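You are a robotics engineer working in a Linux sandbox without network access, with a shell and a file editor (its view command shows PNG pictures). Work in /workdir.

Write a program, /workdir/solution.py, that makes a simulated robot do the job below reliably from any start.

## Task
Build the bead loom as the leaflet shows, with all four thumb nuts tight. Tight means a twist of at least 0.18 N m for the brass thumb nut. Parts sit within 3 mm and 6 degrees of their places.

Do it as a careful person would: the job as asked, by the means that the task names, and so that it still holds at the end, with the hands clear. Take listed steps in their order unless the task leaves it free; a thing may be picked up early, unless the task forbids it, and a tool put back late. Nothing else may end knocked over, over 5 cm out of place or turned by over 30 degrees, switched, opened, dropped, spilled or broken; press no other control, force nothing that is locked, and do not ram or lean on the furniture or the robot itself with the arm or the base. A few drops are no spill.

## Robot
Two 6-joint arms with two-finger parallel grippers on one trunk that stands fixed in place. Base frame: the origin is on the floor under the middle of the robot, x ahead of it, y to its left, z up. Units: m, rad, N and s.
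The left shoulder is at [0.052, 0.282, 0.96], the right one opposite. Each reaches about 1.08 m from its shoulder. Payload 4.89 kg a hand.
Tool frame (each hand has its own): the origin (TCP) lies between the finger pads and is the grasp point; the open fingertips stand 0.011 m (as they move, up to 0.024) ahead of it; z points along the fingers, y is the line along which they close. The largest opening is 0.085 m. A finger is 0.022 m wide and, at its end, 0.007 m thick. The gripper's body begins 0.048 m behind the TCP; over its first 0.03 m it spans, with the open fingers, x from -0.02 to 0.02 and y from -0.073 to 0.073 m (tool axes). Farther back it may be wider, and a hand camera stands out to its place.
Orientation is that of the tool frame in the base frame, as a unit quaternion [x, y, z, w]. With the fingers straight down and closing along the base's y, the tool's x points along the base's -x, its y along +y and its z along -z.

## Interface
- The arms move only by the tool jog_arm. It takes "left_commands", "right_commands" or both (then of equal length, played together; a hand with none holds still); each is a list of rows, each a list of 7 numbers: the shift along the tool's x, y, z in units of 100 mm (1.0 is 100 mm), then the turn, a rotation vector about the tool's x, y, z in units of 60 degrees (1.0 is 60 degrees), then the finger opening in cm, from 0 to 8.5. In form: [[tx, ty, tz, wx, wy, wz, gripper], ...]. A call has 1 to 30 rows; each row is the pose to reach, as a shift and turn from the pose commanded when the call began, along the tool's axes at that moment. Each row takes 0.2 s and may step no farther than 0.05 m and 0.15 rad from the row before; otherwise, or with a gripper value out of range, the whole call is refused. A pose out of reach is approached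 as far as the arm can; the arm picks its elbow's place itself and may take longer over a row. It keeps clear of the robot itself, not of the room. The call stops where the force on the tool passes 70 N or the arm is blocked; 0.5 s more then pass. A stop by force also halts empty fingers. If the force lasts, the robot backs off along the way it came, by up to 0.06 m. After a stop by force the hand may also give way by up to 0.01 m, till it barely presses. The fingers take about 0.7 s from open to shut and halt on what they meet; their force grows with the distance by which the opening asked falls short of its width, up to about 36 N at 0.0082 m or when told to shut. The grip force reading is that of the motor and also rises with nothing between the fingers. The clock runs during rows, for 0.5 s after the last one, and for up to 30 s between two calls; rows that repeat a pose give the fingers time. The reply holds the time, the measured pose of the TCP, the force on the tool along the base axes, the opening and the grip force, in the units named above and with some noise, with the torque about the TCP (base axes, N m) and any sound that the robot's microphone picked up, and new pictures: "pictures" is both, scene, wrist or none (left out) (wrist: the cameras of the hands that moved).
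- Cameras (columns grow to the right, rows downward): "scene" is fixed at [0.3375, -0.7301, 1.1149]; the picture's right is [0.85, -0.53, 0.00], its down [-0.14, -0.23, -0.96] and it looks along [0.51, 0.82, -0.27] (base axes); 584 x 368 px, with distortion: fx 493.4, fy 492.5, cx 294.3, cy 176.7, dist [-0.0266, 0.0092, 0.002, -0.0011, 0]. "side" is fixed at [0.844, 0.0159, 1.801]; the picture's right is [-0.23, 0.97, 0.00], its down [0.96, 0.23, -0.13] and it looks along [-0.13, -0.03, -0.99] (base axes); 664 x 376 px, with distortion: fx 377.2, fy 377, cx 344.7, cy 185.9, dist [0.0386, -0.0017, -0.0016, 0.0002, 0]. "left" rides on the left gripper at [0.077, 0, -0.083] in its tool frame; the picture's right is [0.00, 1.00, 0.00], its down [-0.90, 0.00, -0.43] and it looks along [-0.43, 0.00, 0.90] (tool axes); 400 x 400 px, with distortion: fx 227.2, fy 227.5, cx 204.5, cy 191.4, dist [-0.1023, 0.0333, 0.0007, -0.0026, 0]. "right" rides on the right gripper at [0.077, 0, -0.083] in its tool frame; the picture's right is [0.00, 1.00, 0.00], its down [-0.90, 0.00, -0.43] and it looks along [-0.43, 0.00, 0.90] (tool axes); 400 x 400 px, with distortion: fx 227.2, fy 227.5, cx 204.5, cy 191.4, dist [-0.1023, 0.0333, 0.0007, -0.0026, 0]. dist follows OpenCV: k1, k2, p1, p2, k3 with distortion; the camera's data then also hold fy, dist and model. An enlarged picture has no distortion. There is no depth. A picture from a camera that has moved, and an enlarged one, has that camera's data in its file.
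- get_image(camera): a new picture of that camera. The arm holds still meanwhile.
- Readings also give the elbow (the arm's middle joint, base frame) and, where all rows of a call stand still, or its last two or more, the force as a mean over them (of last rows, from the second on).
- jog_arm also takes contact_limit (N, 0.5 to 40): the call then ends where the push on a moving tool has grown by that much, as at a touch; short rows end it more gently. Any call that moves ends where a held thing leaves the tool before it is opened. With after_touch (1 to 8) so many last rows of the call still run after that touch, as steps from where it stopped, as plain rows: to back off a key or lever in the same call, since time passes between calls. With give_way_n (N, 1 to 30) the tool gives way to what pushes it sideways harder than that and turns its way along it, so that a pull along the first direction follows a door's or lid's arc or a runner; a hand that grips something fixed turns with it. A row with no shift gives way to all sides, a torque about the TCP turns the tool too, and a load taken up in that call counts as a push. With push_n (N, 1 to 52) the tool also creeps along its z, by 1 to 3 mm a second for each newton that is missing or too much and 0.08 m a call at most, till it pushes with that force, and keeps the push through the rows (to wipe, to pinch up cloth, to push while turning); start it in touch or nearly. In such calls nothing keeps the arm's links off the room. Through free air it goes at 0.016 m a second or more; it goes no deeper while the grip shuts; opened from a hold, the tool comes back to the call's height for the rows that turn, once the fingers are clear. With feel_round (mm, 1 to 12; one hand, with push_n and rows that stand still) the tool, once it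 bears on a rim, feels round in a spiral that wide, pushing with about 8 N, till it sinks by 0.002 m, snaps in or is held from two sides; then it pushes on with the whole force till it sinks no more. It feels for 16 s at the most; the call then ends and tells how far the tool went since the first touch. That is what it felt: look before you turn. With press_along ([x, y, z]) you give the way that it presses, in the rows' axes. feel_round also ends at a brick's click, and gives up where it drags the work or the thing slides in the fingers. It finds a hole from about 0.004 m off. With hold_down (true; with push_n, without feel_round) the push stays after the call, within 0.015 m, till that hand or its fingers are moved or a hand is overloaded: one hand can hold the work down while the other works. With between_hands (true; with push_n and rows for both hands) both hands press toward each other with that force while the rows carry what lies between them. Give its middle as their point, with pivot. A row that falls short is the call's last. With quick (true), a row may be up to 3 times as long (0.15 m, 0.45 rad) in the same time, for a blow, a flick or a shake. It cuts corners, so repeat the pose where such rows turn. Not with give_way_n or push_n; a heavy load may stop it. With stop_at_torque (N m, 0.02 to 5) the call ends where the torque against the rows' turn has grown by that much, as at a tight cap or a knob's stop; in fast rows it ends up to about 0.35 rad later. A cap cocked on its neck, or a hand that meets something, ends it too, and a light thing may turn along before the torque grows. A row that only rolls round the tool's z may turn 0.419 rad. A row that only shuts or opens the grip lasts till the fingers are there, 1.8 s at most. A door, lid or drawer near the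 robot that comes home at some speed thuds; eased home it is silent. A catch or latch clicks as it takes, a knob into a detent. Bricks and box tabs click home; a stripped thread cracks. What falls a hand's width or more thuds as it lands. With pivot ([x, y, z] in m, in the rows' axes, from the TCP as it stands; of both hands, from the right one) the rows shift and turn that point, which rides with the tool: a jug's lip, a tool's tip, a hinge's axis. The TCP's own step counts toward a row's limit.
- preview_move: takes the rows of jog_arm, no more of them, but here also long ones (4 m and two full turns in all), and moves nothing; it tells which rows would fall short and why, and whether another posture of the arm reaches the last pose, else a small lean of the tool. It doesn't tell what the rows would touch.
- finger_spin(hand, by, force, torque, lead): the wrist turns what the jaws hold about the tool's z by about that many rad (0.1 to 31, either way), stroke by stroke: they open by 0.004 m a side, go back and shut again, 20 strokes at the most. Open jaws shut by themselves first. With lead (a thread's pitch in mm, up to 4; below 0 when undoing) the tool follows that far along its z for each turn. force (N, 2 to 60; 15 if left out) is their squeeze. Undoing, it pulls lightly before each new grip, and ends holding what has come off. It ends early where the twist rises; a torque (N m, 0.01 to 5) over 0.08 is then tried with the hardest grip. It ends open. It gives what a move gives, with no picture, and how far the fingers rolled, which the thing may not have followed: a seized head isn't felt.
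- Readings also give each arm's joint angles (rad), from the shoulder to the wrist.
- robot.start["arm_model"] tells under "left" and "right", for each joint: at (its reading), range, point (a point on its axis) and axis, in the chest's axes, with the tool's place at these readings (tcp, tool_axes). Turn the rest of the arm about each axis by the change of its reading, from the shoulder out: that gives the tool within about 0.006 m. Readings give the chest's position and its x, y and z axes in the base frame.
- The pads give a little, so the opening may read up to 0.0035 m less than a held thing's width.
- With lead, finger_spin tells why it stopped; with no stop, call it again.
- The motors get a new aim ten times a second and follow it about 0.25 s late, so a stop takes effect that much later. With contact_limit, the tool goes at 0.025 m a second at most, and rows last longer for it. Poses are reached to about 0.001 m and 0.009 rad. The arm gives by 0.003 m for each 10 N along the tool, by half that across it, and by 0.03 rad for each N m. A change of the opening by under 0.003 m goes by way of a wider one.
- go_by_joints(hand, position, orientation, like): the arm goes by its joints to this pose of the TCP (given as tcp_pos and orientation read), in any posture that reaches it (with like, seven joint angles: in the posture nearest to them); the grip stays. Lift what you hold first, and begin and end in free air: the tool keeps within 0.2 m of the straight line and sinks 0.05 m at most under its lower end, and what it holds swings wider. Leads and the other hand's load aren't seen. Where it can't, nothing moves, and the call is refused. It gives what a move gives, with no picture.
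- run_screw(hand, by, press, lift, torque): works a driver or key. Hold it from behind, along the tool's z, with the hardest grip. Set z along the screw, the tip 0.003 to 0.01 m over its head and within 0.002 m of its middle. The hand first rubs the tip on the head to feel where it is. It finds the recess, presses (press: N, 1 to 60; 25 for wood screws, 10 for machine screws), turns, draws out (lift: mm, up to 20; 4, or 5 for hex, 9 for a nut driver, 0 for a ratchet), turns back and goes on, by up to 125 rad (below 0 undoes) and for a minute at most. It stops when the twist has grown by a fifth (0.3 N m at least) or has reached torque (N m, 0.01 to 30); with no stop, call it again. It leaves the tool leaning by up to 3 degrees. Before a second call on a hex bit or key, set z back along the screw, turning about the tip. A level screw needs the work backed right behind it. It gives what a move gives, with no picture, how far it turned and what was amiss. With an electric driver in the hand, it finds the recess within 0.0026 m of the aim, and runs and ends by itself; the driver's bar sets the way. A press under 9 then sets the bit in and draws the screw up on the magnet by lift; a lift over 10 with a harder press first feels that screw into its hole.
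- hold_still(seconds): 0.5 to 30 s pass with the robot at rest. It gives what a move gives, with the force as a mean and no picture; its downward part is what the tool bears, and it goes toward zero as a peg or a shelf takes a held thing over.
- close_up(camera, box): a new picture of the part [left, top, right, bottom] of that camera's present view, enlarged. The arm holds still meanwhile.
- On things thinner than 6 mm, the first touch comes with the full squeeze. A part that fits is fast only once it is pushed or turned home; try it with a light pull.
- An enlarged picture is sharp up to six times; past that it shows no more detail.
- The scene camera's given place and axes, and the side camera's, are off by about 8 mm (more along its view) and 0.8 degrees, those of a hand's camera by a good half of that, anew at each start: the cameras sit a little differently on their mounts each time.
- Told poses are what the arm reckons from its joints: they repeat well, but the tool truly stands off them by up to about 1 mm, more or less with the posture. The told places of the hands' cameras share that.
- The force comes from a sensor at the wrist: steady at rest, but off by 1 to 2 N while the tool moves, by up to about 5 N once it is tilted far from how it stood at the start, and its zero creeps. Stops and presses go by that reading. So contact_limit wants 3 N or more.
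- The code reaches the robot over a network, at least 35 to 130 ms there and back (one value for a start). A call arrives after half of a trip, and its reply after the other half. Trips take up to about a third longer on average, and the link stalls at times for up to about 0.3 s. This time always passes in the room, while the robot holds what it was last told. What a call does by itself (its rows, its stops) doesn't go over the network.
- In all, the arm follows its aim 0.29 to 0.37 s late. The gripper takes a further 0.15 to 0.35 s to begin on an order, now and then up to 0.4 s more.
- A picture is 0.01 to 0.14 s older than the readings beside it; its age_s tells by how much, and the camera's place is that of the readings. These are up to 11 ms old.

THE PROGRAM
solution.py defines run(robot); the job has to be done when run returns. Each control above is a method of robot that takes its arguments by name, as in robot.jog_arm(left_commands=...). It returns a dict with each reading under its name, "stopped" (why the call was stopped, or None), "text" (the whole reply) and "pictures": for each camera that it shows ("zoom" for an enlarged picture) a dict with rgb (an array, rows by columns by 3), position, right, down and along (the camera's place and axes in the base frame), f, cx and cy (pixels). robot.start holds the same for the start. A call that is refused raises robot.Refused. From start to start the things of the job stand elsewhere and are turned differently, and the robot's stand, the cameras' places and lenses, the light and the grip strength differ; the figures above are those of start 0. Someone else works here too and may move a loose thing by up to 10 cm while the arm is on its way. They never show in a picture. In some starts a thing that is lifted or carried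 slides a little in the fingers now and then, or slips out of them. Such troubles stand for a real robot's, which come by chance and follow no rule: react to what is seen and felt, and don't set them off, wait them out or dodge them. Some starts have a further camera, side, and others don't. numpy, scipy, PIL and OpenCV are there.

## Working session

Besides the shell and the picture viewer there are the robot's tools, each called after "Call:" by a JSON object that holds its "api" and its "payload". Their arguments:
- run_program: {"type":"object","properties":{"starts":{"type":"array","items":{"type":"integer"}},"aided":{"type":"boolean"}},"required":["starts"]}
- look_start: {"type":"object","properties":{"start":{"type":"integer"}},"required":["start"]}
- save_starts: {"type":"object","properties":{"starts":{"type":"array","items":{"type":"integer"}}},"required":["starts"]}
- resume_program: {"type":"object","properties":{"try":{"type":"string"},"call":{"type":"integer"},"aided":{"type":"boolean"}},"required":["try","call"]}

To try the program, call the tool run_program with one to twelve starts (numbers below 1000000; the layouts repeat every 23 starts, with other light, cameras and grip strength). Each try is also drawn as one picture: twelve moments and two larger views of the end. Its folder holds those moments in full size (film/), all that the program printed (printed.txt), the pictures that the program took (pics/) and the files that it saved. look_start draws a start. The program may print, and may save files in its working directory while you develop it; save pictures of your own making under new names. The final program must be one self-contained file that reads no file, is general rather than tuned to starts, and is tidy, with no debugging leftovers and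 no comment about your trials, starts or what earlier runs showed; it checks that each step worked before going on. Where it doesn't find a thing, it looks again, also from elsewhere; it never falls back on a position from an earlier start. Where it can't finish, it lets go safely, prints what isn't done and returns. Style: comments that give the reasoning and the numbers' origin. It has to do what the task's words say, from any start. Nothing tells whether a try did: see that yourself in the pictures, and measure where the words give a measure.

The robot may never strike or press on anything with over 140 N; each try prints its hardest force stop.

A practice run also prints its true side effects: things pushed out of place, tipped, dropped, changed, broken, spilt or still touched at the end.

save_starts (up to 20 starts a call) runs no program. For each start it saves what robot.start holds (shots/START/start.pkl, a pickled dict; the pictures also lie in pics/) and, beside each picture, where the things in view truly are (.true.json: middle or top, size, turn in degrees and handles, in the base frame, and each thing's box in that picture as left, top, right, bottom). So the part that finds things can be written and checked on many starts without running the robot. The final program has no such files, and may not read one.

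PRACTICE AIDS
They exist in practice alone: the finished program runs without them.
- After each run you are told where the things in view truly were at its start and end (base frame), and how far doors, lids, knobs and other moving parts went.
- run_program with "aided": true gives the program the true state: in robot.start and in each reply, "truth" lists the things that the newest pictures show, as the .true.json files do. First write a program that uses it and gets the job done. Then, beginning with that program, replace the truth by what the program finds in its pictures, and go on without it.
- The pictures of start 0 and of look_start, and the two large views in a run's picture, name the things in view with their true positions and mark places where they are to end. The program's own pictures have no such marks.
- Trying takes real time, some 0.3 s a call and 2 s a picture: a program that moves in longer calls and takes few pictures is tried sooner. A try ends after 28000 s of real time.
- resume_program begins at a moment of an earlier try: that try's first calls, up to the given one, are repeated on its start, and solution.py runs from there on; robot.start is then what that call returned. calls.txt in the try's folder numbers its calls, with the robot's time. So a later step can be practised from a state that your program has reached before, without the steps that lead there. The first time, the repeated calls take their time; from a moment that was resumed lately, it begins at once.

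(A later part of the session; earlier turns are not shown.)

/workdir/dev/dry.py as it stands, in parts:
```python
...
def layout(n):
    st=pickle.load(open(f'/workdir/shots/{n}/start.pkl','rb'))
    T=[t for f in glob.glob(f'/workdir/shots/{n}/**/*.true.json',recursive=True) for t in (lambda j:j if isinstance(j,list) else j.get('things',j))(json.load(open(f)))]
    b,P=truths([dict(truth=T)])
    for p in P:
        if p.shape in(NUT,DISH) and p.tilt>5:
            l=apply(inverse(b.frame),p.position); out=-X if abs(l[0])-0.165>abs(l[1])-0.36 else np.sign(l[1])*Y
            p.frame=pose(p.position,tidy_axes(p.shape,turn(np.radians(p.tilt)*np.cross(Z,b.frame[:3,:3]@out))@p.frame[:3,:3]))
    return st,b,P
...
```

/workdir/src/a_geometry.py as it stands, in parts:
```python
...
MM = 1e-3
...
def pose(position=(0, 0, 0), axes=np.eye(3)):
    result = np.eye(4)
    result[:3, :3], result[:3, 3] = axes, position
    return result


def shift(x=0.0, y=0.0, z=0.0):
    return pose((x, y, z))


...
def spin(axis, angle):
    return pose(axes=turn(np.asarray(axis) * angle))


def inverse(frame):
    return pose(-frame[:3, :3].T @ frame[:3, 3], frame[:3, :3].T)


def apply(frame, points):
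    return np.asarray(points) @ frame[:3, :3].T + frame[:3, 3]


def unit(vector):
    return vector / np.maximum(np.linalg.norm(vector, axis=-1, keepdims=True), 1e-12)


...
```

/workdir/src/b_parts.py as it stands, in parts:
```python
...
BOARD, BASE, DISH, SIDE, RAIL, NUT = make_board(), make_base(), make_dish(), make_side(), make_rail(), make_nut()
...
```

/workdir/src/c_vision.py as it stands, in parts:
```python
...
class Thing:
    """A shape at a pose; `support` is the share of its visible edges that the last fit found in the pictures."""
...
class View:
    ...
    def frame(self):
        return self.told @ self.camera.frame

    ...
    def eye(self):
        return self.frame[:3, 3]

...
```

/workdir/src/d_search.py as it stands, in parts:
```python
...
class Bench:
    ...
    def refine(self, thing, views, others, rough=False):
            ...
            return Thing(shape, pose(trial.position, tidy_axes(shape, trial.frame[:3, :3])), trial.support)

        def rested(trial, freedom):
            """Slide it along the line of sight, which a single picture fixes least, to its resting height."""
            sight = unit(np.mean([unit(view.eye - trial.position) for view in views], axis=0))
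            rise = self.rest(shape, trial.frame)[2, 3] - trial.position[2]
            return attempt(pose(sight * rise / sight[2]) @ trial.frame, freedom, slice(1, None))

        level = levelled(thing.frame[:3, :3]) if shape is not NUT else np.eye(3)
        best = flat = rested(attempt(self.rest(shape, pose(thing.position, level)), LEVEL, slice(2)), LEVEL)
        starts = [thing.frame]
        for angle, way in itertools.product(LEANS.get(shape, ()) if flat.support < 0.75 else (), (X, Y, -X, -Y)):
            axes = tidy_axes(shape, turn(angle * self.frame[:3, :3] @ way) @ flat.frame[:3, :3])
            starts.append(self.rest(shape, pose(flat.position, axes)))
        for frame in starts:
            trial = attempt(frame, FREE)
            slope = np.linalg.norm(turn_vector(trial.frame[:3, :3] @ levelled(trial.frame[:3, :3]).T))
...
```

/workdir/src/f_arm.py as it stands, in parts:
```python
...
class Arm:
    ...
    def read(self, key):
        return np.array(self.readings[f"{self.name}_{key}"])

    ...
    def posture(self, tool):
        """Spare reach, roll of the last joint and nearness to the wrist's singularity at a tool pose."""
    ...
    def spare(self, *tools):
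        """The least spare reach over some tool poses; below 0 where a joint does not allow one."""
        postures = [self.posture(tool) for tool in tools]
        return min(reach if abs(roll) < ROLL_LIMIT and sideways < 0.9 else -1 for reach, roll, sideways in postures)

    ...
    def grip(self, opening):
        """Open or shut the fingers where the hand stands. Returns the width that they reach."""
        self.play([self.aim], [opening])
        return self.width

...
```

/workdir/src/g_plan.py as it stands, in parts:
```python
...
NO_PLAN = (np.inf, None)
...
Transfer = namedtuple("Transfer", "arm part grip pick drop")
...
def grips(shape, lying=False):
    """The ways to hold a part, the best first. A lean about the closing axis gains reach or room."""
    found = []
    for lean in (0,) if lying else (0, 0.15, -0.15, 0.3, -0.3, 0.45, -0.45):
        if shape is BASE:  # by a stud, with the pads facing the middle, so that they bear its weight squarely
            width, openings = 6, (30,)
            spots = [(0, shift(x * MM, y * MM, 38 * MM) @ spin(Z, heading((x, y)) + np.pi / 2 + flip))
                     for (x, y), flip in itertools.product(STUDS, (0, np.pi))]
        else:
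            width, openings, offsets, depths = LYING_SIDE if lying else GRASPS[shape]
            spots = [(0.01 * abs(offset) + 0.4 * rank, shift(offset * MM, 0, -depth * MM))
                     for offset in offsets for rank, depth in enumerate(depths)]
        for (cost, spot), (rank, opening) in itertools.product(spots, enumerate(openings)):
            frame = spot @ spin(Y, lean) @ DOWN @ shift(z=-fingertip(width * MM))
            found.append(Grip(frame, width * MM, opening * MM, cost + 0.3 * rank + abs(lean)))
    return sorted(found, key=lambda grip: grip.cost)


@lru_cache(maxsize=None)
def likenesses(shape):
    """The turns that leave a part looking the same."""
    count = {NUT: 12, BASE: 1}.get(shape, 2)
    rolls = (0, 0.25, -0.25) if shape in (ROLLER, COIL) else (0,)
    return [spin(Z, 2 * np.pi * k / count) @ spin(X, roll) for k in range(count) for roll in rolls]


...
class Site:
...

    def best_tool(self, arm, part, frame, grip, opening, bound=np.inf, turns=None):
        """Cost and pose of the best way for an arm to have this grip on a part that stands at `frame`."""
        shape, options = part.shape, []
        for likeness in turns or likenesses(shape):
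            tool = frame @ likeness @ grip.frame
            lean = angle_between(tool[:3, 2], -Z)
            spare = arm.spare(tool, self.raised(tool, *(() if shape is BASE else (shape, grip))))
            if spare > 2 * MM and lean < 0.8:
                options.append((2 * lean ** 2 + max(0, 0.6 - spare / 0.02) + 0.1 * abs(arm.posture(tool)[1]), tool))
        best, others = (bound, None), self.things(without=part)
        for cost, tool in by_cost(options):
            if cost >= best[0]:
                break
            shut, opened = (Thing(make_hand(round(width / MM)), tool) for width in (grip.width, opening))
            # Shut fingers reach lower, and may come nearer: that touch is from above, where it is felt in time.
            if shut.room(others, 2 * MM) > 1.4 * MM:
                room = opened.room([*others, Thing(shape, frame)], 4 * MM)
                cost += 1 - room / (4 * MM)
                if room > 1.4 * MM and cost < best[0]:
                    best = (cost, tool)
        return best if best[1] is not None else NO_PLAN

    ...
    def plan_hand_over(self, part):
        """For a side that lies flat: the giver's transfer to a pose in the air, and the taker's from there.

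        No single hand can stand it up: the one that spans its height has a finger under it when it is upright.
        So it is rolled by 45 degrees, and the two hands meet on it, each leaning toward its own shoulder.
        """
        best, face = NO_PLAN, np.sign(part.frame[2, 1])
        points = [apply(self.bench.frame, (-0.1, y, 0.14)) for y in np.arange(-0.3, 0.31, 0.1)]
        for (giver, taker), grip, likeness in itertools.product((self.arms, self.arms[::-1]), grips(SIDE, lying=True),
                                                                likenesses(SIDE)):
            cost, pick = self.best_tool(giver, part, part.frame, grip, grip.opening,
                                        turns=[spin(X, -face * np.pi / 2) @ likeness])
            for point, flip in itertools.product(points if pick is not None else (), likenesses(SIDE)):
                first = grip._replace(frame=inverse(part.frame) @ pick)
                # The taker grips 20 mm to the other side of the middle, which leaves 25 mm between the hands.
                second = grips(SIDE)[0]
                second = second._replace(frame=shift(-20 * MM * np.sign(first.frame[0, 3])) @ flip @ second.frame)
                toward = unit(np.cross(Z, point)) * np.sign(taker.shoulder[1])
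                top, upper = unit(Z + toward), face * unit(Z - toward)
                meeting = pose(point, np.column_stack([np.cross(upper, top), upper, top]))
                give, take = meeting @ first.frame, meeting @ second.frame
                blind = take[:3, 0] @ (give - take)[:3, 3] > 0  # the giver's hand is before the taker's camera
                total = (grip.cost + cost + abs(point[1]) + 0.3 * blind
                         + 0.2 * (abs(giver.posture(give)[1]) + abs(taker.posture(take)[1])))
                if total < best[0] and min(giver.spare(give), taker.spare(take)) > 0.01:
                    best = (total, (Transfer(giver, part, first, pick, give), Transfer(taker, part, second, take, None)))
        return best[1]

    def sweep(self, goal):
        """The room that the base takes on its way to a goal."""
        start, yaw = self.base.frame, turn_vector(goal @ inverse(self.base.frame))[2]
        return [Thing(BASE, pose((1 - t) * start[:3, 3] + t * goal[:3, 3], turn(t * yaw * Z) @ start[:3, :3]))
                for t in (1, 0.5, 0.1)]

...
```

```bash
cd /workdir; cat > dev/ed.py <<'E'
class Ed:
    def __init__(s,p): s.p='/workdir/src/'+p; s.s=open(s.p).read()
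    def rep(s,old,new):
        assert s.s.count(old)==1,(s.s.count(old),old); s.s=s.s.replace(old,new); return s
    def between(s,a,b,new):
        i=s.s.index(a); j=s.s.index(b,i) if b else len(s.s); s.s=s.s[:i]+new+s.s[j:]; return s
    def save(s): open(s.p,'w').write(s.s)
E
cd dev; python3 - <<'E'
from ed import Ed
e=Ed('g_plan.py')
e.rep('''            spots = [(0.01 * abs(offset) + 0.4 * rank, shift(offset * MM, 0, -depth * MM))
                     for offset in offsets for rank, depth in enumerate(depths)]
''','''            turns = [spin(X, -np.pi / 2) @ flip for flip in likenesses(shape)] if lying else [np.eye(4)]
            spots = [(0.01 * abs(offset) + 0.4 * rank, turned @ shift(offset * MM, 0, -depth * MM))
                     for turned in turns for offset in offsets for rank, depth in enumerate(depths)]
''')
e.rep("{NUT: 12, BASE: 1}","{NUT: 24, BASE: 1}")
e.rep("opening, bound=np.inf, turns=None):","opening, bound=np.inf):").rep("turns or likenesses(shape)","likenesses(shape)")
e.rep("Thing(shape, frame)], 4 * MM)","Thing(shape, tool @ inverse(grip.frame))], 4 * MM)")
e.between("        best, face = NO_PLAN","    def sweep(",'''        best, upright = NO_PLAN, grips(SIDE)[0]
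        points = [apply(self.bench.frame, (-0.1, y, 0.14)) for y in np.arange(-0.3, 0.31, 0.1)]
        for (giver, taker), first in itertools.product((self.arms, self.arms[::-1]), grips(SIDE, lying=True)):
            cost, pick = self.best_tool(giver, part, part.frame, first, first.opening)
            for point, flip in itertools.product(points if pick is not None else (), likenesses(SIDE)):
                # The taker grips 20 mm to the other side of the middle, which leaves 25 mm between the hands.
                second = upright._replace(frame=shift(-20 * MM * np.sign(first.frame[0, 3])) @ flip @ upright.frame)
                toward = unit(np.cross(Z, point)) * np.sign(taker.shoulder[1])
                top, face = unit(Z + toward), unit(Z - toward)
                meeting = pose(point, np.column_stack([np.cross(face, top), face, top]))
                give, take = meeting @ first.frame, meeting @ second.frame
                blind = take[:3, 0] @ (give - take)[:3, 3] > 0  # the giver's hand is before the taker's camera
                total = (first.cost + cost + abs(point[1]) + 0.3 * blind
                         + 0.2 * (abs(giver.posture(give)[1]) + abs(taker.posture(take)[1])))
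                if total < best[0] and min(giver.spare(give), taker.spare(take)) > 0.01:
                    best = (total, (Transfer(giver, part, first, pick, give), Transfer(taker, part, second, take, None)))
        return best[1]

''')
e.save()
e=Ed('d_search.py')
e.rep("if shape is not NUT else np.eye(3)","if shape is not NUT else self.frame[:3, :3]").save()
E
python3 - <<'E'
p='dry.py'; s=open(p).read()
s=s.replace("        if p.shape in(NUT,DISH) and p.tilt>5:","        if p.shape is NUT: p.frame=pose(p.position,b.frame[:3,:3])\n        if p.shape in(NUT,DISH) and p.tilt>5:")
open(p,'w').write(s)
E
(python3 dry.py 0 1 2 3 4 5 6 7 8 9 > d1.txt &  python3 dry.py 10 11 12 13 14 15 16 17 18 19 > d2.txt; wait); cat d1.txt d2.txt
```

```text
0 [0.81 0.02] 17 2s worst 0 R nut(-41,-73) sp125/191 PARK(-120,-99) | R nut(-62,-135) sp171/62 PARK(-99,100) | L base(64,0) sp27/65 PARK(-5,-7) | R dish(-112,-2) g0.40 sp150/48 | L side(0,245) sp158/24 | L side(0,190) sp146/93 | L roll(74,309) g0.08 sp103/12 | L roll(-60,309) sp231/110 | R coil(74,-306) sp88/85 | R coil(-60,-306) g0.08 sp230/11 | R rail(0,-240) sp147/13 | R rail(0,-190) sp133/82 | R nut(-120,-99) sp208/36 | L nut(-99,100) sp212/50 | R nut(-180,-57) sp239/106 | R nut(-175,-123) g0.15 lean0.53 lean0.15 sp192/259 PARK(-140,-119) | L nut(-140,-119) sp127/121
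1 [0.86 0.03] 16 19s worst 18 L dish(-81,6) sp114/191 PARK(-79,420) | R nut(-43,-150) sp112/150 PARK(-40,-399) | L base(64,0) sp32/148 PARK(-75,20) | L dish(-79,420) sp209/99 | L side(-69,262) sp184/58 | L side(-1,190) sp101/128 | L roll(74,309) sp48/42 | L roll(-60,309) sp184/142 | R coil(75,-306) sp39/89 | R coil(-59,-306) lean0.25 sp173/43 | R rail(0,-240) sp99/15 | R rail(0,-190) sp85/81 | R nut(-40,-399) sp167/39 | L nut(-159,91) sp221/83 | R nut(-8,-346) sp128/108 | L nut(-111,-145) sp55/156
2 [0.63 0.52] 13 1s worst 0 L dish(-74,74) sp105/280 | L side(0,190) sp130/262 | L side(-70,267) sp43/239 | L roll(74,308) sp183/238 | L roll(-59,308) sp46/214 | L coil(74,-306) sp87/250 | L coil(-59,-306) sp168/235 | L rail(0,-239) sp187/254 | L rail(0,-190) g0.12 sp233/251 | L nut(-106,-352) sp153/229 | L nut(-190,33) sp39/219 | L nut(-195,-120) sp163/283 | L nut(-85,-147) sp251/267
3 [0.81 0.02] 15 1s worst 0 L nut(-44,129) sp171/203 PARK(-99,120) | L base(64,0) sp27/65 PARK(-5,-7) | L dish(-133,56) sp223/64 | L side(0,245) sp159/24 | L side(0,190) sp146/93 | L roll(74,309) g0.08 sp103/12 | L roll(-60,309) sp231/110 | R coil(74,-306) sp88/85 | R coil(-60,-306) g0.08 sp230/12 | R rail(0,-240) sp148/13 | R rail(0,-190) sp133/82 | R nut(-191,-64) sp251/36 | L nut(-99,120) sp221/50 | L nut(-197,-135) sp160/72 | R nut(-187,-184) sp258/54
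4 [0.81 0.12] 17 16s worst 15 L dish(-64,104) sp214/208 PARK(-60,420) | R nut(-103,-90) sp134/242 PARK(-99,-399) | L base(64,0) sp73/159 PARK(-65,-21) | L dish(-60,420) sp226/156 | L side(-33,204) g0.30 sp201/113 | L side(0,245) sp172/185 | L roll(74,309) sp99/102 | L roll(-60,309) sp236/194 | R coil(74,-306) sp65/95 | L coil(-60,-306) lean0.25 sp50/185 | R rail(0,-240) sp115/17 | R rail(0,-190) g0.12 sp84/73 | R nut(-99,-399) sp262/45 | L nut(-151,-138) sp187/137 | R nut(42,-394) sp118/110 | R nut(-176,-226) lean0.40 sp210/217 PARK(-140,-219) | L nut(-140,-219) sp127/210
5 [ 0.86 -0.02] 17 2s worst 0 L nut(-42,-71) g0.15 lean0.15 lean0.15 sp47/120 PARK(0,240) | L nut(-23,-14) sp22/180 PARK(-99,240) | R base(65,0) sp27/115 PARK(-55,6) | L dish(-181,-84) g0.40 lean0.23 sp156/47 | L side(0,190) g0.12 sp95/13 | L side(53,411) g0.45 lean0.79 sp117/124 HANDOVER u45 ok | L roll(75,308) sp39/97 | L roll(-59,308) lean0.25 sp173/24 | R coil(75,-306) sp44/25 | R coil(-59,-306) sp180/100 | R rail(0,-240) sp110/30 | R rail(0,-190) g0.25 sp74/87 | L nut(0,240) sp99/35 | R nut(-121,-346) sp246/51 | L nut(-99,240) sp197/105 | L nut(-174,160) g0.15 lean0.53 lean0.15 sp215/240 PARK(-140,180) | L nut(-140,180) sp215/53
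6 [0.81 0.07] 16 29s worst 28 L dish(-59,7) sp157/216 PARK(-60,420) | L nut(-42,-106) sp85/154 PARK(-140,-99) | L base(64,0) sp51/116 PARK(-35,-7) | L dish(-60,420) sp234/114 | L side(0,190) sp157/72 | L side(0,245) sp167/143 | L roll(74,309) sp99/58 | L roll(-60,309) sp235/155 | R coil(74,-306) sp78/88 | R coil(-60,-306) lean0.25 sp210/40 | R rail(0,-240) sp133/13 | R rail(0,-190) g0.25 sp138/93 | L nut(-140,-99) sp170/55 | L nut(-142,105) sp273/97 | R nut(-148,-32) sp167/106 | R nut(-182,-157) sp268/48
7 [0.86 0.02] 17 16s worst 14 L dish(-68,92) sp135/170 PARK(-59,420) | L base(65,0) sp27/99 PARK(-45,-21) | L dish(-59,420) sp187/49 | L side(0,245) g0.12 sp121/14 | L side(0,190) sp97/78 | L roll(75,309) lean0.25 sp45/27 | L roll(-59,309) sp180/96 | R coil(75,-306) sp38/82 | R coil(-59,-306) g0.08 sp180/11 | R rail(0,-240) sp99/11 | R rail(0,-190) g0.25 sp61/67 | R nut(-127,13) sp111/33 | L nut(-179,165) sp267/35 | L nut(-172,85) g0.30 lean0.68 lean0.30 sp215/99 PARK(-140,80) | L nut(-140,80) sp195/57 | R nut(-172,-248) g0.30 lean0.80 lean0.30 sp152/135 PARK(-140,-239) | R nut(-140,-239) sp235/53
8 [0.81 0.07] 15 17s worst 16 L dish(-59,88) sp189/216 PARK(-60,420) | L base(64,0) sp51/116 PARK(-35,-7) | L dish(-60,420) sp234/114 | L side(0,190) sp158/72 | L side(0,245) sp167/143 | L roll(74,309) sp99/58 | L roll(-60,309) sp235/155 | R coil(74,-306) sp78/88 | R coil(-60,-306) lean0.25 sp210/40 | R rail(0,-240) sp133/13 | R rail(0,-190) g0.25 sp138/93 | L nut(-189,40) sp276/55 | L nut(-158,-121) sp172/97 | R nut(-149,-344) sp258/106 | L nut(-191,97) sp249/169
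9 [0.86 0.07] 6 2s worst 1 L dish(-126,102) sp210/217 PARK(-120,480) | L nut(-153,-78) sp152/240 PARK(-140,240) | L base(65,0) sp45/161 PARK(-84,-7) | L dish(-120,480) sp235/114 | L side(0,190) sp108/72 | TROUBLE no side was found that can be taken
10 [ 0.86 -0.02] 17 18s worst 17 L dish(-44,93) g0.15 sp101/165 PARK(-40,420) | R nut(-37,-3) sp67/149 PARK(-40,-399) | R base(65,0) sp27/115 PARK(-55,6) | L dish(-40,420) sp166/47 | L side(0,245) g0.12 sp110/13 | L side(0,190) sp83/75 | L roll(75,308) sp38/97 | L roll(-59,308) lean0.25 sp173/23 | R coil(75,-306) sp44/25 | R coil(-59,-306) sp180/100 | R rail(0,-240) sp110/30 | R rail(0,-190) g0.25 sp74/87 | L nut(-138,-59) sp93/35 | R nut(-40,-399) sp166/51 | R nut(-103,-340) sp228/73 | R nut(-173,-231) g0.15 lean0.67 lean0.15 sp149/188 PARK(-140,-239) | R nut(-140,-239) sp249/122
11 [0.86 0.07] 18 17s worst 16 L dish(-112,43) sp176/225 PARK(-120,420) | R nut(-60,-143) sp106/144 PARK(-40,-399) | L base(65,0) sp45/147 PARK(-75,-21) | L dish(-120,420) sp244/98 | L side(0,190) sp108/57 | L side(-32,262) sp151/127 | L roll(75,309) sp48/42 | L roll(-59,309) sp184/141 | R coil(75,-306) sp28/86 | R coil(-59,-306) lean0.25 sp161/40 | R rail(0,-240) sp85/12 | R rail(0,-190) sp68/78 | R nut(-40,-399) sp160/37 | L nut(-163,-108) sp143/82 | L nut(-172,197) g0.15 lean0.74 lean0.15 sp138/190 PARK(-140,200) | L nut(-140,200) sp251/108 | R nut(-99,-370) lean0.40 sp227/202 PARK(-99,-399) | R nut(-99,-399) sp221/49
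12 [0.86 0.02] 6 11s worst 10 L dish(-53,13) sp87/249 PARK(-140,420) | R nut(-24,-112) sp81/128 PARK(-20,-399) | L base(65,0) sp27/114 PARK(-55,-7) | L dish(-140,420) sp268/64 | L side(0,190) sp97/24 | TROUBLE no side was found that can be taken
13 [0.86 0.12] 18 3s worst 1 L dish(-74,75) sp169/199 PARK(-99,420) | L side(-162,227) sp283/137 PARK(-59,500) | L nut(-153,-93) sp171/235 PARK(-140,160) | L nut(-105,-34) sp158/244 PARK(-140,220) | L base(46,13) sp47/151 PARK(-104,-21) | L dish(-99,420) sp217/147 | L side(-59,500) sp157/105 | L side(120,390) g0.85 lean0.79 sp44/152 HANDOVER u45 ok | L roll(75,309) sp49/94 | L roll(-59,309) sp185/185 | R coil(-59,-306) sp147/87 | R coil(75,-306) g0.08 lean0.25 sp25/41 | R rail(0,-240) sp68/9 | R rail(0,-190) sp49/73 | L nut(-88,192) sp208/89 | L nut(-140,220) sp263/128 | L nut(-140,160) sp253/159 | R nut(77,-378) sp31/41
14 [0.81 0.12] 18 5s worst 4 R dish(-84,-109) sp130/267 PARK(-120,-419) | R nut(-99,-16) sp86/107 PARK(40,-399) | L nut(-132,129) sp279/278 PARK(-140,400) | L base(64,0) sp73/174 PARK(-74,-7) | R dish(-120,-419) sp280/49 | L side(0,190) sp166/128 | L side(0,245) sp172/199 | L roll(74,309) sp99/118 | L roll(-60,309) sp236/207 | R coil(74,-306) sp65/96 | L coil(-60,-306) lean0.25 sp51/199 | R rail(0,-240) sp115/17 | R rail(0,-190) sp95/79 | R nut(40,-399) sp123/45 | L nut(-140,400) sp256/151 | R nut(-18,-392) sp179/110 | R nut(-175,-17) lean0.40 sp216/208 PARK(-140,-199) | R nut(-140,-199) sp225/46
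15 [ 0.81 -0.02] 16 1s worst 0 R dish(-75,75) sp103/167 PARK(-120,0) | R base(64,0) sp27/67 PARK(-5,6) | L dish(-120,0) sp154/47 | L side(0,190) g0.12 sp142/13 | L side(121,393) sp51/75 | L roll(74,308) sp88/97 | L roll(-60,308) lean0.25 sp222/23 | R coil(74,-306) sp95/25 | R coil(-60,-306) sp230/100 | R rail(0,-240) sp159/30 | R rail(0,-190) sp147/100 | L nut(-119,-115) sp81/35 | R nut(-148,99) sp146/51 | R nut(-193,60) sp207/74 | R nut(-173,-236) g0.15 lean0.76 lean0.15 sp93/236 PARK(-140,-239) | R nut(-140,-239) sp268/122
16 [ 0.81 -0.02] 16 1s worst 0 R nut(-54,-82) sp162/159 PARK(-99,-19) | R base(64,0) sp27/66 PARK(-5,6) | R dish(-154,-106) sp265/65 | L side(-53,380) g0.12 sp237/13 | L side(0,190) sp131/75 | L roll(74,308) sp88/97 | L roll(-60,308) lean0.25 sp223/24 | R coil(74,-306) sp94/25 | R coil(-60,-306) sp230/100 | R rail(0,-240) sp159/30 | R rail(0,-190) sp147/100 | L nut(-99,-19) sp126/35 | R nut(-157,-295) sp240/51 | R nut(-185,-4) g0.30 sp240/73 | L nut(-178,45) lean0.28 sp279/177 PARK(-140,40) | R nut(-140,40) sp176/122
17 [0.81 0.07] 16 1s worst 0 L nut(-20,81) sp149/243 PARK(-140,80) | L base(64,0) sp51/116 PARK(-35,-7) | L dish(-111,380) lean0.19 sp283/114 | L side(0,190) sp157/72 | L side(0,245) sp167/143 | L roll(74,309) sp99/58 | L roll(-60,309) sp235/155 | R coil(74,-306) sp78/88 | R coil(-60,-306) lean0.25 sp210/40 | R rail(0,-240) sp133/13 | R rail(0,-190) g0.25 sp138/93 | L nut(-140,80) sp262/55 | L nut(-74,154) sp224/97 | R nut(-43,-375) sp210/106 | L nut(-173,210) g0.30 lean0.64 lean0.30 sp94/196 PARK(-140,200) | L nut(-140,200) sp266/169
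18 [0.81 0.02] 16 2s worst 1 R dish(-107,-96) sp195/268 PARK(-140,-419) | L base(64,0) sp27/65 PARK(-5,-7) | R dish(-140,-419) sp247/48 | L side(0,245) sp159/24 | L side(0,190) sp146/93 | L roll(74,309) g0.08 sp103/12 | L roll(-60,309) sp231/110 | R coil(74,-306) sp88/85 | R coil(-60,-306) g0.08 sp230/11 | R rail(0,-240) sp147/13 | R rail(0,-190) sp133/81 | R nut(-52,-357) sp223/36 | L nut(-149,-8) sp202/50 | L nut(-182,52) sp264/72 | L nut(-174,176) g0.15 lean0.67 lean0.15 sp123/220 PARK(-140,180) | L nut(-140,180) sp280/121
19 [ 0.81 -0.02] 16 1s worst 0 R dish(-85,21) sp141/156 PARK(-120,20) | L nut(-21,117) sp126/182 PARK(-99,120) | R base(64,0) sp27/66 PARK(-5,6) | L dish(-120,20) sp166/47 | L side(0,245) g0.12 sp159/13 | L side(0,190) sp131/75 | L roll(74,308) sp88/97 | L roll(-60,308) lean0.25 sp222/23 | R coil(74,-306) sp94/25 | R coil(-60,-306) sp230/100 | R rail(0,-240) sp159/30 | R rail(0,-190) sp147/100 | L nut(-99,120) sp199/35 | R nut(-187,-191) sp236/51 | L nut(-190,61) sp249/105 | R nut(-95,-375) sp273/122
```

```bash
cd /workdir; ls; ls src dev runs; wc -l src/*; cat dev/build.sh
```

```text
__pycache__
dev
pics
runs
shots
solution.py
src
start0
dev:
build.sh
colours.pkl
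colours.py
common.py
d1.txt
d2.txt
dry.py
ed.py
h_job_draft.py
layouts.py
layouts.txt
layouts2.py
lib0.py
lib1.py
mosaic.py
scenes.png
sides.png
t1.py
t10.py
t11.py
t12.py
t13.py
t14.py
t15.py
t16.py
t17.py
t18.py
t19.py
t2.py
t20.py
t3.py
t4.py
t5.py
t6.py
t7.py
t8.py
t9.py
v.png
v2.png
x_proto.py
x_proto2.py
x_proto3.py
x_survey.py
x_test1.py

runs:
002_start0
003_start0
004_start0
005_start18
006_start18
007_start0
007_start15
008_start13
008_start2
009_start18
010_start18
011_start18
012_start1
012_start11
012_start17
012_start2
012_start5
012_start7
012_start9
013_start0

src:
a_geometry.py
b_parts.py
c_vision.py
d_search.py
f_arm.py
g_plan.py
h_job.py
  186 src/a_geometry.py
  188 src/b_parts.py
  220 src/c_vision.py
  201 src/d_search.py
  173 src/f_arm.py
  236 src/g_plan.py
  482 src/h_job.py
 1686 total
#!/bin/bash
# build.sh [extra files]: concatenates the sources (and development extras) into solution.py
cd /workdir; cat src/*.py "$@" > solution.py; python3 -m py_compile solution.py
```

```bash
cd /workdir; cat src/a_geometry.py src/b_parts.py
```

```text
import copy
import itertools
from collections import namedtuple
from functools import cached_property, lru_cache

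import cv2
import numpy as np
from scipy.spatial.transform import Rotation

MM = 1e-3
X, Y, Z = np.eye(3)


# ---------------------------------------------------------------- rigid poses
def turn(vector):
    return Rotation.from_rotvec(vector).as_matrix()


def turn_vector(matrix):
    return Rotation.from_matrix(matrix[:3, :3]).as_rotvec()


def pose(position=(0, 0, 0), axes=np.eye(3)):
    result = np.eye(4)
    result[:3, :3], result[:3, 3] = axes, position
    return result


def shift(x=0.0, y=0.0, z=0.0):
    return pose((x, y, z))


def at_height(frame, z):
    return shift(z=z - frame[2, 3]) @ frame


def spin(axis, angle):
    return pose(axes=turn(np.asarray(axis) * angle))


def inverse(frame):
    return pose(-frame[:3, :3].T @ frame[:3, 3], frame[:3, :3].T)


def apply(frame, points):
    return np.asarray(points) @ frame[:3, :3].T + frame[:3, 3]


def unit(vector):
    return vector / np.maximum(np.linalg.norm(vector, axis=-1, keepdims=True), 1e-12)


def angle_between(a, b):
    return float(np.arccos(np.clip(unit(a) @ unit(b), -1, 1)))


def heading(vector):
    return float(np.arctan2(vector[1], vector[0]))


def turn_between(a, b):
    """The shortest turn that takes direction a to direction b."""
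    return turn(unit(np.cross(a, b)) * angle_between(a, b))


def gap(frame, other):
    """Distance and angle between two poses."""
    step = inverse(frame) @ other
    return np.linalg.norm(step[:3, 3]), np.linalg.norm(turn_vector(step))


def box_distance(points, boxes):
    """Distance of each point from the nearest of some (low, high) boxes; below 0 inside."""
    outside = np.maximum(boxes[:, 0] - points[:, None], points[:, None] - boxes[:, 1])
    distance = np.linalg.norm(np.maximum(outside, 0), axis=2) + np.minimum(outside.max(axis=2), 0)
    return distance.min(axis=1)


def sight_blocked(points, eye, boxes):
    """Whether the line from each point to the eye passes through one of the boxes."""
    way = eye - points
    way = np.where(np.abs(way) < 1e-9, 1e-9, way)[:, None]
    a, b = (boxes[:, 0] - points[:, None]) / way, (boxes[:, 1] - points[:, None]) / way
    enter, leave = np.minimum(a, b).max(axis=2), np.maximum(a, b).min(axis=2)
    return ((np.maximum(enter, 0) < leave) & (enter < 1)).any(axis=1)


# ---------------------------------------------------------------- part models
class Shape:
    """A part as solid boxes (for sight and clearance) and as edges (for fitting to pictures).

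    It is described in mm, x along its length and z up, and kept in m.
    """

    def __init__(self, name, material, spacing):
        self.name, self.material, self.spacing = name, material, spacing
        self.solids, self.cores, self.rows, self.rods = [], [], [], []

    def steps(self, length, least=2):
        count = max(least, int(round(length / self.spacing)))
        return (np.arange(count) + 0.5) / count

    def edge(self, a, b, normal, other_normal):
        a, b = np.array(a, float), np.array(b, float)
        for t in self.steps(np.linalg.norm(b - a)):
            self.rows.append([(a + t * (b - a)) * MM, unit(b - a), normal, other_normal])

    def circle(self, centre, axis, radius, hole=False):
        first = unit(np.cross(axis, Y))
        second = np.cross(axis, first)
        for angle in 2 * np.pi * self.steps(2 * np.pi * radius, least=12):
            out = np.cos(angle) * first + np.sin(angle) * second
            self.rows.append([(centre + radius * out) * MM, np.cross(axis, out), axis, axis if hole else out])

    def solid(self, low, high):
        self.solids.append(np.array([low, high]) * MM)
        self.cores.append((np.array([low, high]) + [[0.8], [-0.8]]) * MM)

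    def outline(self, low, high, bottom=True):
        for along, first, second in ((0, 1, 2), (1, 0, 2), (2, 0, 1)):
            for i, j in itertools.product((0, 1), repeat=2):
                if second == 2 and j == 0 and not bottom:
                    continue
                a, b = np.array(low, float), np.array(high, float)
                a[first] = b[first] = (low, high)[i][first]
                a[second] = b[second] = (low, high)[j][second]
                self.edge(a, b, (2 * i - 1) * np.eye(3)[first], (2 * j - 1) * np.eye(3)[second])

    def block(self, low, high, bottom=True):
        self.solid(low, high)
        self.outline(low, high, bottom)

    def rod(self, centre, axis, radius, length):
        centre, half = np.array(centre, float), axis * length / 2
        across = (1 - np.abs(axis)) * radius
        self.solids.append(np.array([centre - half - across, centre + half + across]) * MM)
        self.cores.append(np.array([centre - 0.97 * half - 0.7 * across, centre + 0.97 * half + 0.7 * across]) * MM)
        for t in self.steps(length):
            self.rods.append([(centre + (2 * t - 1) * half) * MM, axis, radius * MM * np.ones(3)])

    def add(self, other, frame, edges=True):
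        """Take in another shape, placed with its axes along ours."""
        self.solids += list(np.sort(apply(frame, other.solids), axis=1))
        self.cores += list(np.sort(apply(frame, other.cores), axis=1))
        if edges:
            self.rows += [[apply(frame, row[0]), *row[1:] @ frame[:3, :3].T] for row in other.rows]
            self.rods += [[apply(frame, centre), frame[:3, :3] @ axis, radius] for centre, axis, radius in other.rods]

    def finish(self):
        self.solids, self.cores = np.array(self.solids), np.array(self.cores)
        self.rows, self.rods = np.array(self.rows, float), np.array(self.rods, float).reshape(-1, 3, 3)
        self.low, self.high = self.solids[:, 0].min(axis=0), self.solids[:, 1].max(axis=0)
        self.corners = np.array(list(itertools.product(*zip(self.low, self.high))))
        return self

    @cached_property
    def skin(self):
        """Points on the surface, at most 6 mm apart."""
        faces = []
        for low, high in self.solids:
            ticks = [np.linspace(a, b, int(np.ceil((b - a) / (6 * MM))) + 1) for a, b in zip(low, high)]
            grid = np.stack(np.meshgrid(*ticks), axis=-1).reshape(-1, 3)
            faces.append(grid[((grid == low) | (grid == high)).any(axis=1)])
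        return np.concatenate(faces)

    def edges_from(self, eye):
        """Points, tangents and outward normals of the edges that face an eye, in the part's frame.

        The normal is zero for an edge that is not on the outline.
        """
        points, tangents, first, second = self.rows.transpose(1, 0, 2)
        sight = unit(eye - points)
        a, b = (first * sight).sum(axis=1), (second * sight).sum(axis=1)
        rim = (np.minimum(a, b) < 0.03)[:, None]
        outward = unit(np.cross(tangents, sight)) * rim
        outward *= np.sign((outward * (first + second)).sum(axis=1))[:, None]
        found = [np.stack([points, tangents, outward])[:, np.maximum(a, b) > 0.08]]
        if len(self.rods):
            centres, axes, radii = self.rods.transpose(1, 0, 2)
            sight = eye - centres
            sight -= axes * (sight * axes).sum(axis=1, keepdims=True)
            sine = np.minimum(radii / np.linalg.norm(sight, axis=1, keepdims=True), 1)
            for sign in (1, -1):
                out = unit(sight) * sine + sign * np.cross(axes, unit(sight)) * np.sqrt(1 - sine ** 2)
                found.append(np.stack([centres + radii * out, axes, out])[:, sine[:, 0] < 0.5])
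        return np.concatenate(found, axis=1)


# All sizes are in mm, measured in enlarged pictures of the kit and in the leaflet's plan view.
STUDS = [(x, y) for y in (-40, 40) for x in (-50, 50)]
PLATE, STUD_TOP, SIDE_HEIGHT, RAIL_HEIGHT, NUT_HEIGHT = 17, 83.2, 50, 9, 14
ROLLER_NOTCH, COIL_NOTCH = (112, 30), (80, 10)  # distance from the middle, depth
PIN_RADIUS = 4


def make_board():
    shape = Shape("board", "felt", 12)
    shape.solid((-165, -360, -10), (165, 360, 0))
    for sign in (-1, 1):  # the felt's border within the wooden frame
        shape.edge((157 * sign, -351.7, -0.7), (157 * sign, 351.7, -0.7), Z, Z)
        shape.edge((-157, 351.7 * sign, -0.7), (157, 351.7 * sign, -0.7), Z, Z)
    return shape.finish()


def make_racks():
    """What is fixed on the board: battens for the rails, pegs for the sides and cradles for the bars."""
    shape = Shape("racks", "wood", 6)
    for sign in (-1, 1):
        shape.solid((90 * sign - 4, -261, 0), (90 * sign + 4, -169, 7.5))
        for y in (190, 245):
            shape.solid((50 * sign - 3, y - 3, 0), (50 * sign + 3, y + 3, 7))
        for x, y in itertools.product((-60, 75), (-306, 309)):
            shape.solid((x + 40 * sign - 4, y - 10, 0), (x + 40 * sign + 4, y + 10, 17))
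    return shape.finish()


def make_slab(name, low, high):
    shape = Shape(name, "table", 6)
    shape.solid(low, high)
    return shape.finish()


def make_base():
    shape = Shape("base", "wood", 6)
    shape.block((-139.2, -56.4, 3), (139.2, 56.4, PLATE - 1.2))  # to the middle of its rounded edges
    for sign in (-1, 1):
        shape.block((60 * sign - 3.4, -25.6, PLATE), (60 * sign + 3.4, 25.6, PLATE + 6), bottom=False)
    for x, y in STUDS:
        shape.rod((x, y, (PLATE + STUD_TOP - 1.5) / 2), Z, 2.9, STUD_TOP - 1.5 - PLATE)
        shape.circle(np.array([x, y, STUD_TOP]), Z, 1.8, hole=True)
    return shape.finish()


def make_dish():
    shape = Shape("dish", "teal", 5)
    shape.outline((-55, -28, -9), (55, 28, 9))
    shape.solid((-55, -28, -9), (55, 28, -6))
    for sign in (-1, 1):
        shape.solid((-55, 26.75 * sign - 1.25, -9), (55, 26.75 * sign + 1.25, 9))
        shape.solid((53.75 * sign - 1.25, -28, -9), (53.75 * sign + 1.25, 28, 9))
        shape.edge((-52.5, 25.5 * sign, 9), (52.5, 25.5 * sign, 9), Z, Z)
        shape.edge((52.5 * sign, -25.5, 9), (52.5 * sign, 25.5, 9), Z, Z)
    return shape.finish()


def make_side():
    shape = Shape("side", "dark", 5)
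    top = SIDE_HEIGHT / 2
    half = [(0, top)]
    for middle, depth in (COIL_NOTCH, ROLLER_NOTCH):
        half += [(middle - 6.2, top), (middle - 5, top - 1.2), (middle - 5, top - depth),
                 (middle + 5, top - depth), (middle + 5, top - 1.2), (middle + 6.2, top)]
    half += [(130, top), (130, -top)]
    profile = np.array([(-x, z) for x, z in half[:0:-1]] + half[1:], float)
    corners = np.insert(profile, 1, 0, axis=1)
    ways = unit(np.roll(corners, -1, axis=0) - corners)
    normals = np.cross(ways, Y)
    for i, corner in enumerate(corners):
        following = corners[(i + 1) % len(corners)]
        if np.linalg.norm(following - corner) > 4:
            for sign in (-1, 1):
                shape.edge(corner + 8 * sign * Y, following + 8 * sign * Y, normals[i], sign * Y)
        if ways[i] @ normals[i - 1] < 0:
            shape.edge(corner - 8 * Y, corner + 8 * Y, normals[i - 1], normals[i])
    for sign in (-1, 1):
        for a, b, depth in ((0, 75, 0), (75, 85, COIL_NOTCH[1]), (85, 107, 0), (107, 117, ROLLER_NOTCH[1]),
                            (117, 130, 0)):
            shape.solid((min(a * sign, b * sign), -8, -top), (max(a * sign, b * sign), 8, top - depth))
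        for face in (-1, 1):
            shape.circle(np.array([50 * sign, 0, face * top]), face * Z, 3.5, hole=True)
    return shape.finish()


def make_rail():
    shape = Shape("rail", "wood", 5)
    shape.block((-130, -8, -RAIL_HEIGHT / 2), (130, 8, RAIL_HEIGHT / 2))
    for sign, face in itertools.product((-1, 1), repeat=2):
        shape.circle(np.array([50 * sign, 0, face * RAIL_HEIGHT / 2]), face * Z, 3.5, hole=True)
    return shape.finish()


def make_bar(name, material, radius):
    shape = Shape(name, material, 3)
    shape.rod((0, 0, 0), X, radius, 60)
    for sign in (-1, 1):
        shape.rod((40 * sign, 0, 0), X, PIN_RADIUS, 20)
        shape.circle(30.0 * sign * X, sign * X, radius)
        shape.circle(50.0 * sign * X, sign * X, PIN_RADIUS)
    return shape.finish()


def make_nut():
    shape = Shape("nut", "brass", 3)
    shape.rod((0, 0, 0), Z, 12.8, NUT_HEIGHT)
    for face in (-1, 1):
        shape.circle(face * NUT_HEIGHT / 2 * Z, face * Z, 12.6)
        shape.circle(face * NUT_HEIGHT / 2 * Z, face * Z, 3.4, hole=True)
    return shape.finish()


BOARD, BASE, DISH, SIDE, RAIL, NUT = make_board(), make_base(), make_dish(), make_side(), make_rail(), make_nut()
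ROLLER, COIL = make_bar("roller", "wood", 11), make_bar("coil bar", "steel", 6.5)
RACKS = make_racks()
TABLE = make_slab("table", (-300, -700, -60), (500, 700, -10))
LEAFLET = make_slab("leaflet", (0, -300, 0), (60, 300, 400))


# Where a part belongs on the base, and how far above that it can first touch the loom on its way in.
Place = namedtuple("Place", "shape frame entry")


def make_places():
    """The places in the leaflet's order: dish, sides, rollers, coil bars, cap rails, nuts."""
    top, across = PLATE + SIDE_HEIGHT, spin(Z, np.pi / 2)

    def place(shape, x, y, z, entry):
        return Place(shape, shift(x * MM, y * MM, z * MM) @ (across if shape in (ROLLER, COIL) else np.eye(4)), entry * MM)

    places = [place(DISH, 0, 0, PLATE + 9, 7)]
    places += [place(SIDE, 0, y, PLATE + SIDE_HEIGHT / 2, STUD_TOP - PLATE) for y in (-40, 40)]
    for shape, (x, depth) in ((ROLLER, ROLLER_NOTCH), (COIL, COIL_NOTCH)):
        entry = depth - PIN_RADIUS + shape.high[2] / MM
        places += [place(shape, x * sign, 0, top - depth + PIN_RADIUS, entry) for sign in (-1, 1)]
    places += [place(RAIL, 0, y, top + RAIL_HEIGHT / 2, STUD_TOP - top) for y in (-40, 40)]
    top += RAIL_HEIGHT
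    return places + [place(NUT, x, y, top + NUT_HEIGHT / 2, STUD_TOP - top) for x, y in STUDS]


PLACES = make_places()


@lru_cache(maxsize=None)
def make_loom(filled):
    """The base with the parts in these places. The dish and the bars have play, so they lend it no edges."""
    loom = Shape("loom", "wood", 6)
    loom.add(BASE, np.eye(4))
    for shape, frame, _ in (PLACES[index] for index in filled):
        loom.add(shape, frame, edges=shape not in (DISH, ROLLER, COIL))
    return loom.finish()


def fingertip(opening):
    """How far the fingertips stand ahead of the TCP: they swing on 57 mm links, 11 to 24 mm."""
    return 11 * MM + 53 * MM * (np.sqrt(1 - (opening / (114.3 * MM) - 0.087) ** 2) - 0.755)


def make_pads(opening):
    """The light grey flanks of the two finger pads, which the hand camera always has before it."""
    shape = Shape("pads", "black", 2)
    gap, tip = opening / 2 / MM, fingertip(opening) / MM
    for sign in (-1, 1):
        inner, outer = sign * (gap + 1.4), sign * (gap + 6.6)
        shape.edge((11, inner, tip - 37), (11, inner, tip - 3), X, -sign * Y)
        shape.edge((11, outer, tip - 37), (11, outer, tip - 14), X, sign * Y)
        shape.edge((11, inner + sign, tip - 37.5), (11, outer - sign, tip - 37.5), X, -Z)
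        shape.solid((-11, min(inner, outer), tip - 37.5), (10, max(inner, outer), tip))
    return shape.finish()


@lru_cache(maxsize=None)
def make_hand(millimetres):
    """The gripper at this opening, with its camera, as boxes that enclose it in the tool frame."""
    shape = Shape("hand", "black", 6)
    gap, tip = millimetres / 2, fingertip(millimetres * MM) / MM
    shape.solid((-38, -45, -150), (38, 45, -70))
    shape.solid((-20, -73, -110), (20, 73, -56))
    shape.solids.append(np.array([(55, -25, -112), (100, 25, -70)]) * MM)  # the camera hides nothing from itself
    for x, inner, outer, back, front in ((11, gap, gap + 7, tip - 38, tip),  # pad
                                         (9, gap, gap + 14, tip - 38, tip - 10),  # its backing
                                         (14, gap + 2, gap + 22, tip - 70, tip - 36),  # finger
                                         (20, gap + 8, min(gap + 45, 73), -70, tip - 54)):  # knuckle
        shape.solid((-x, inner, back), (x, outer, front))
        shape.solid((-x, -outer, back), (x, -inner, front))
    return shape.finish()
```

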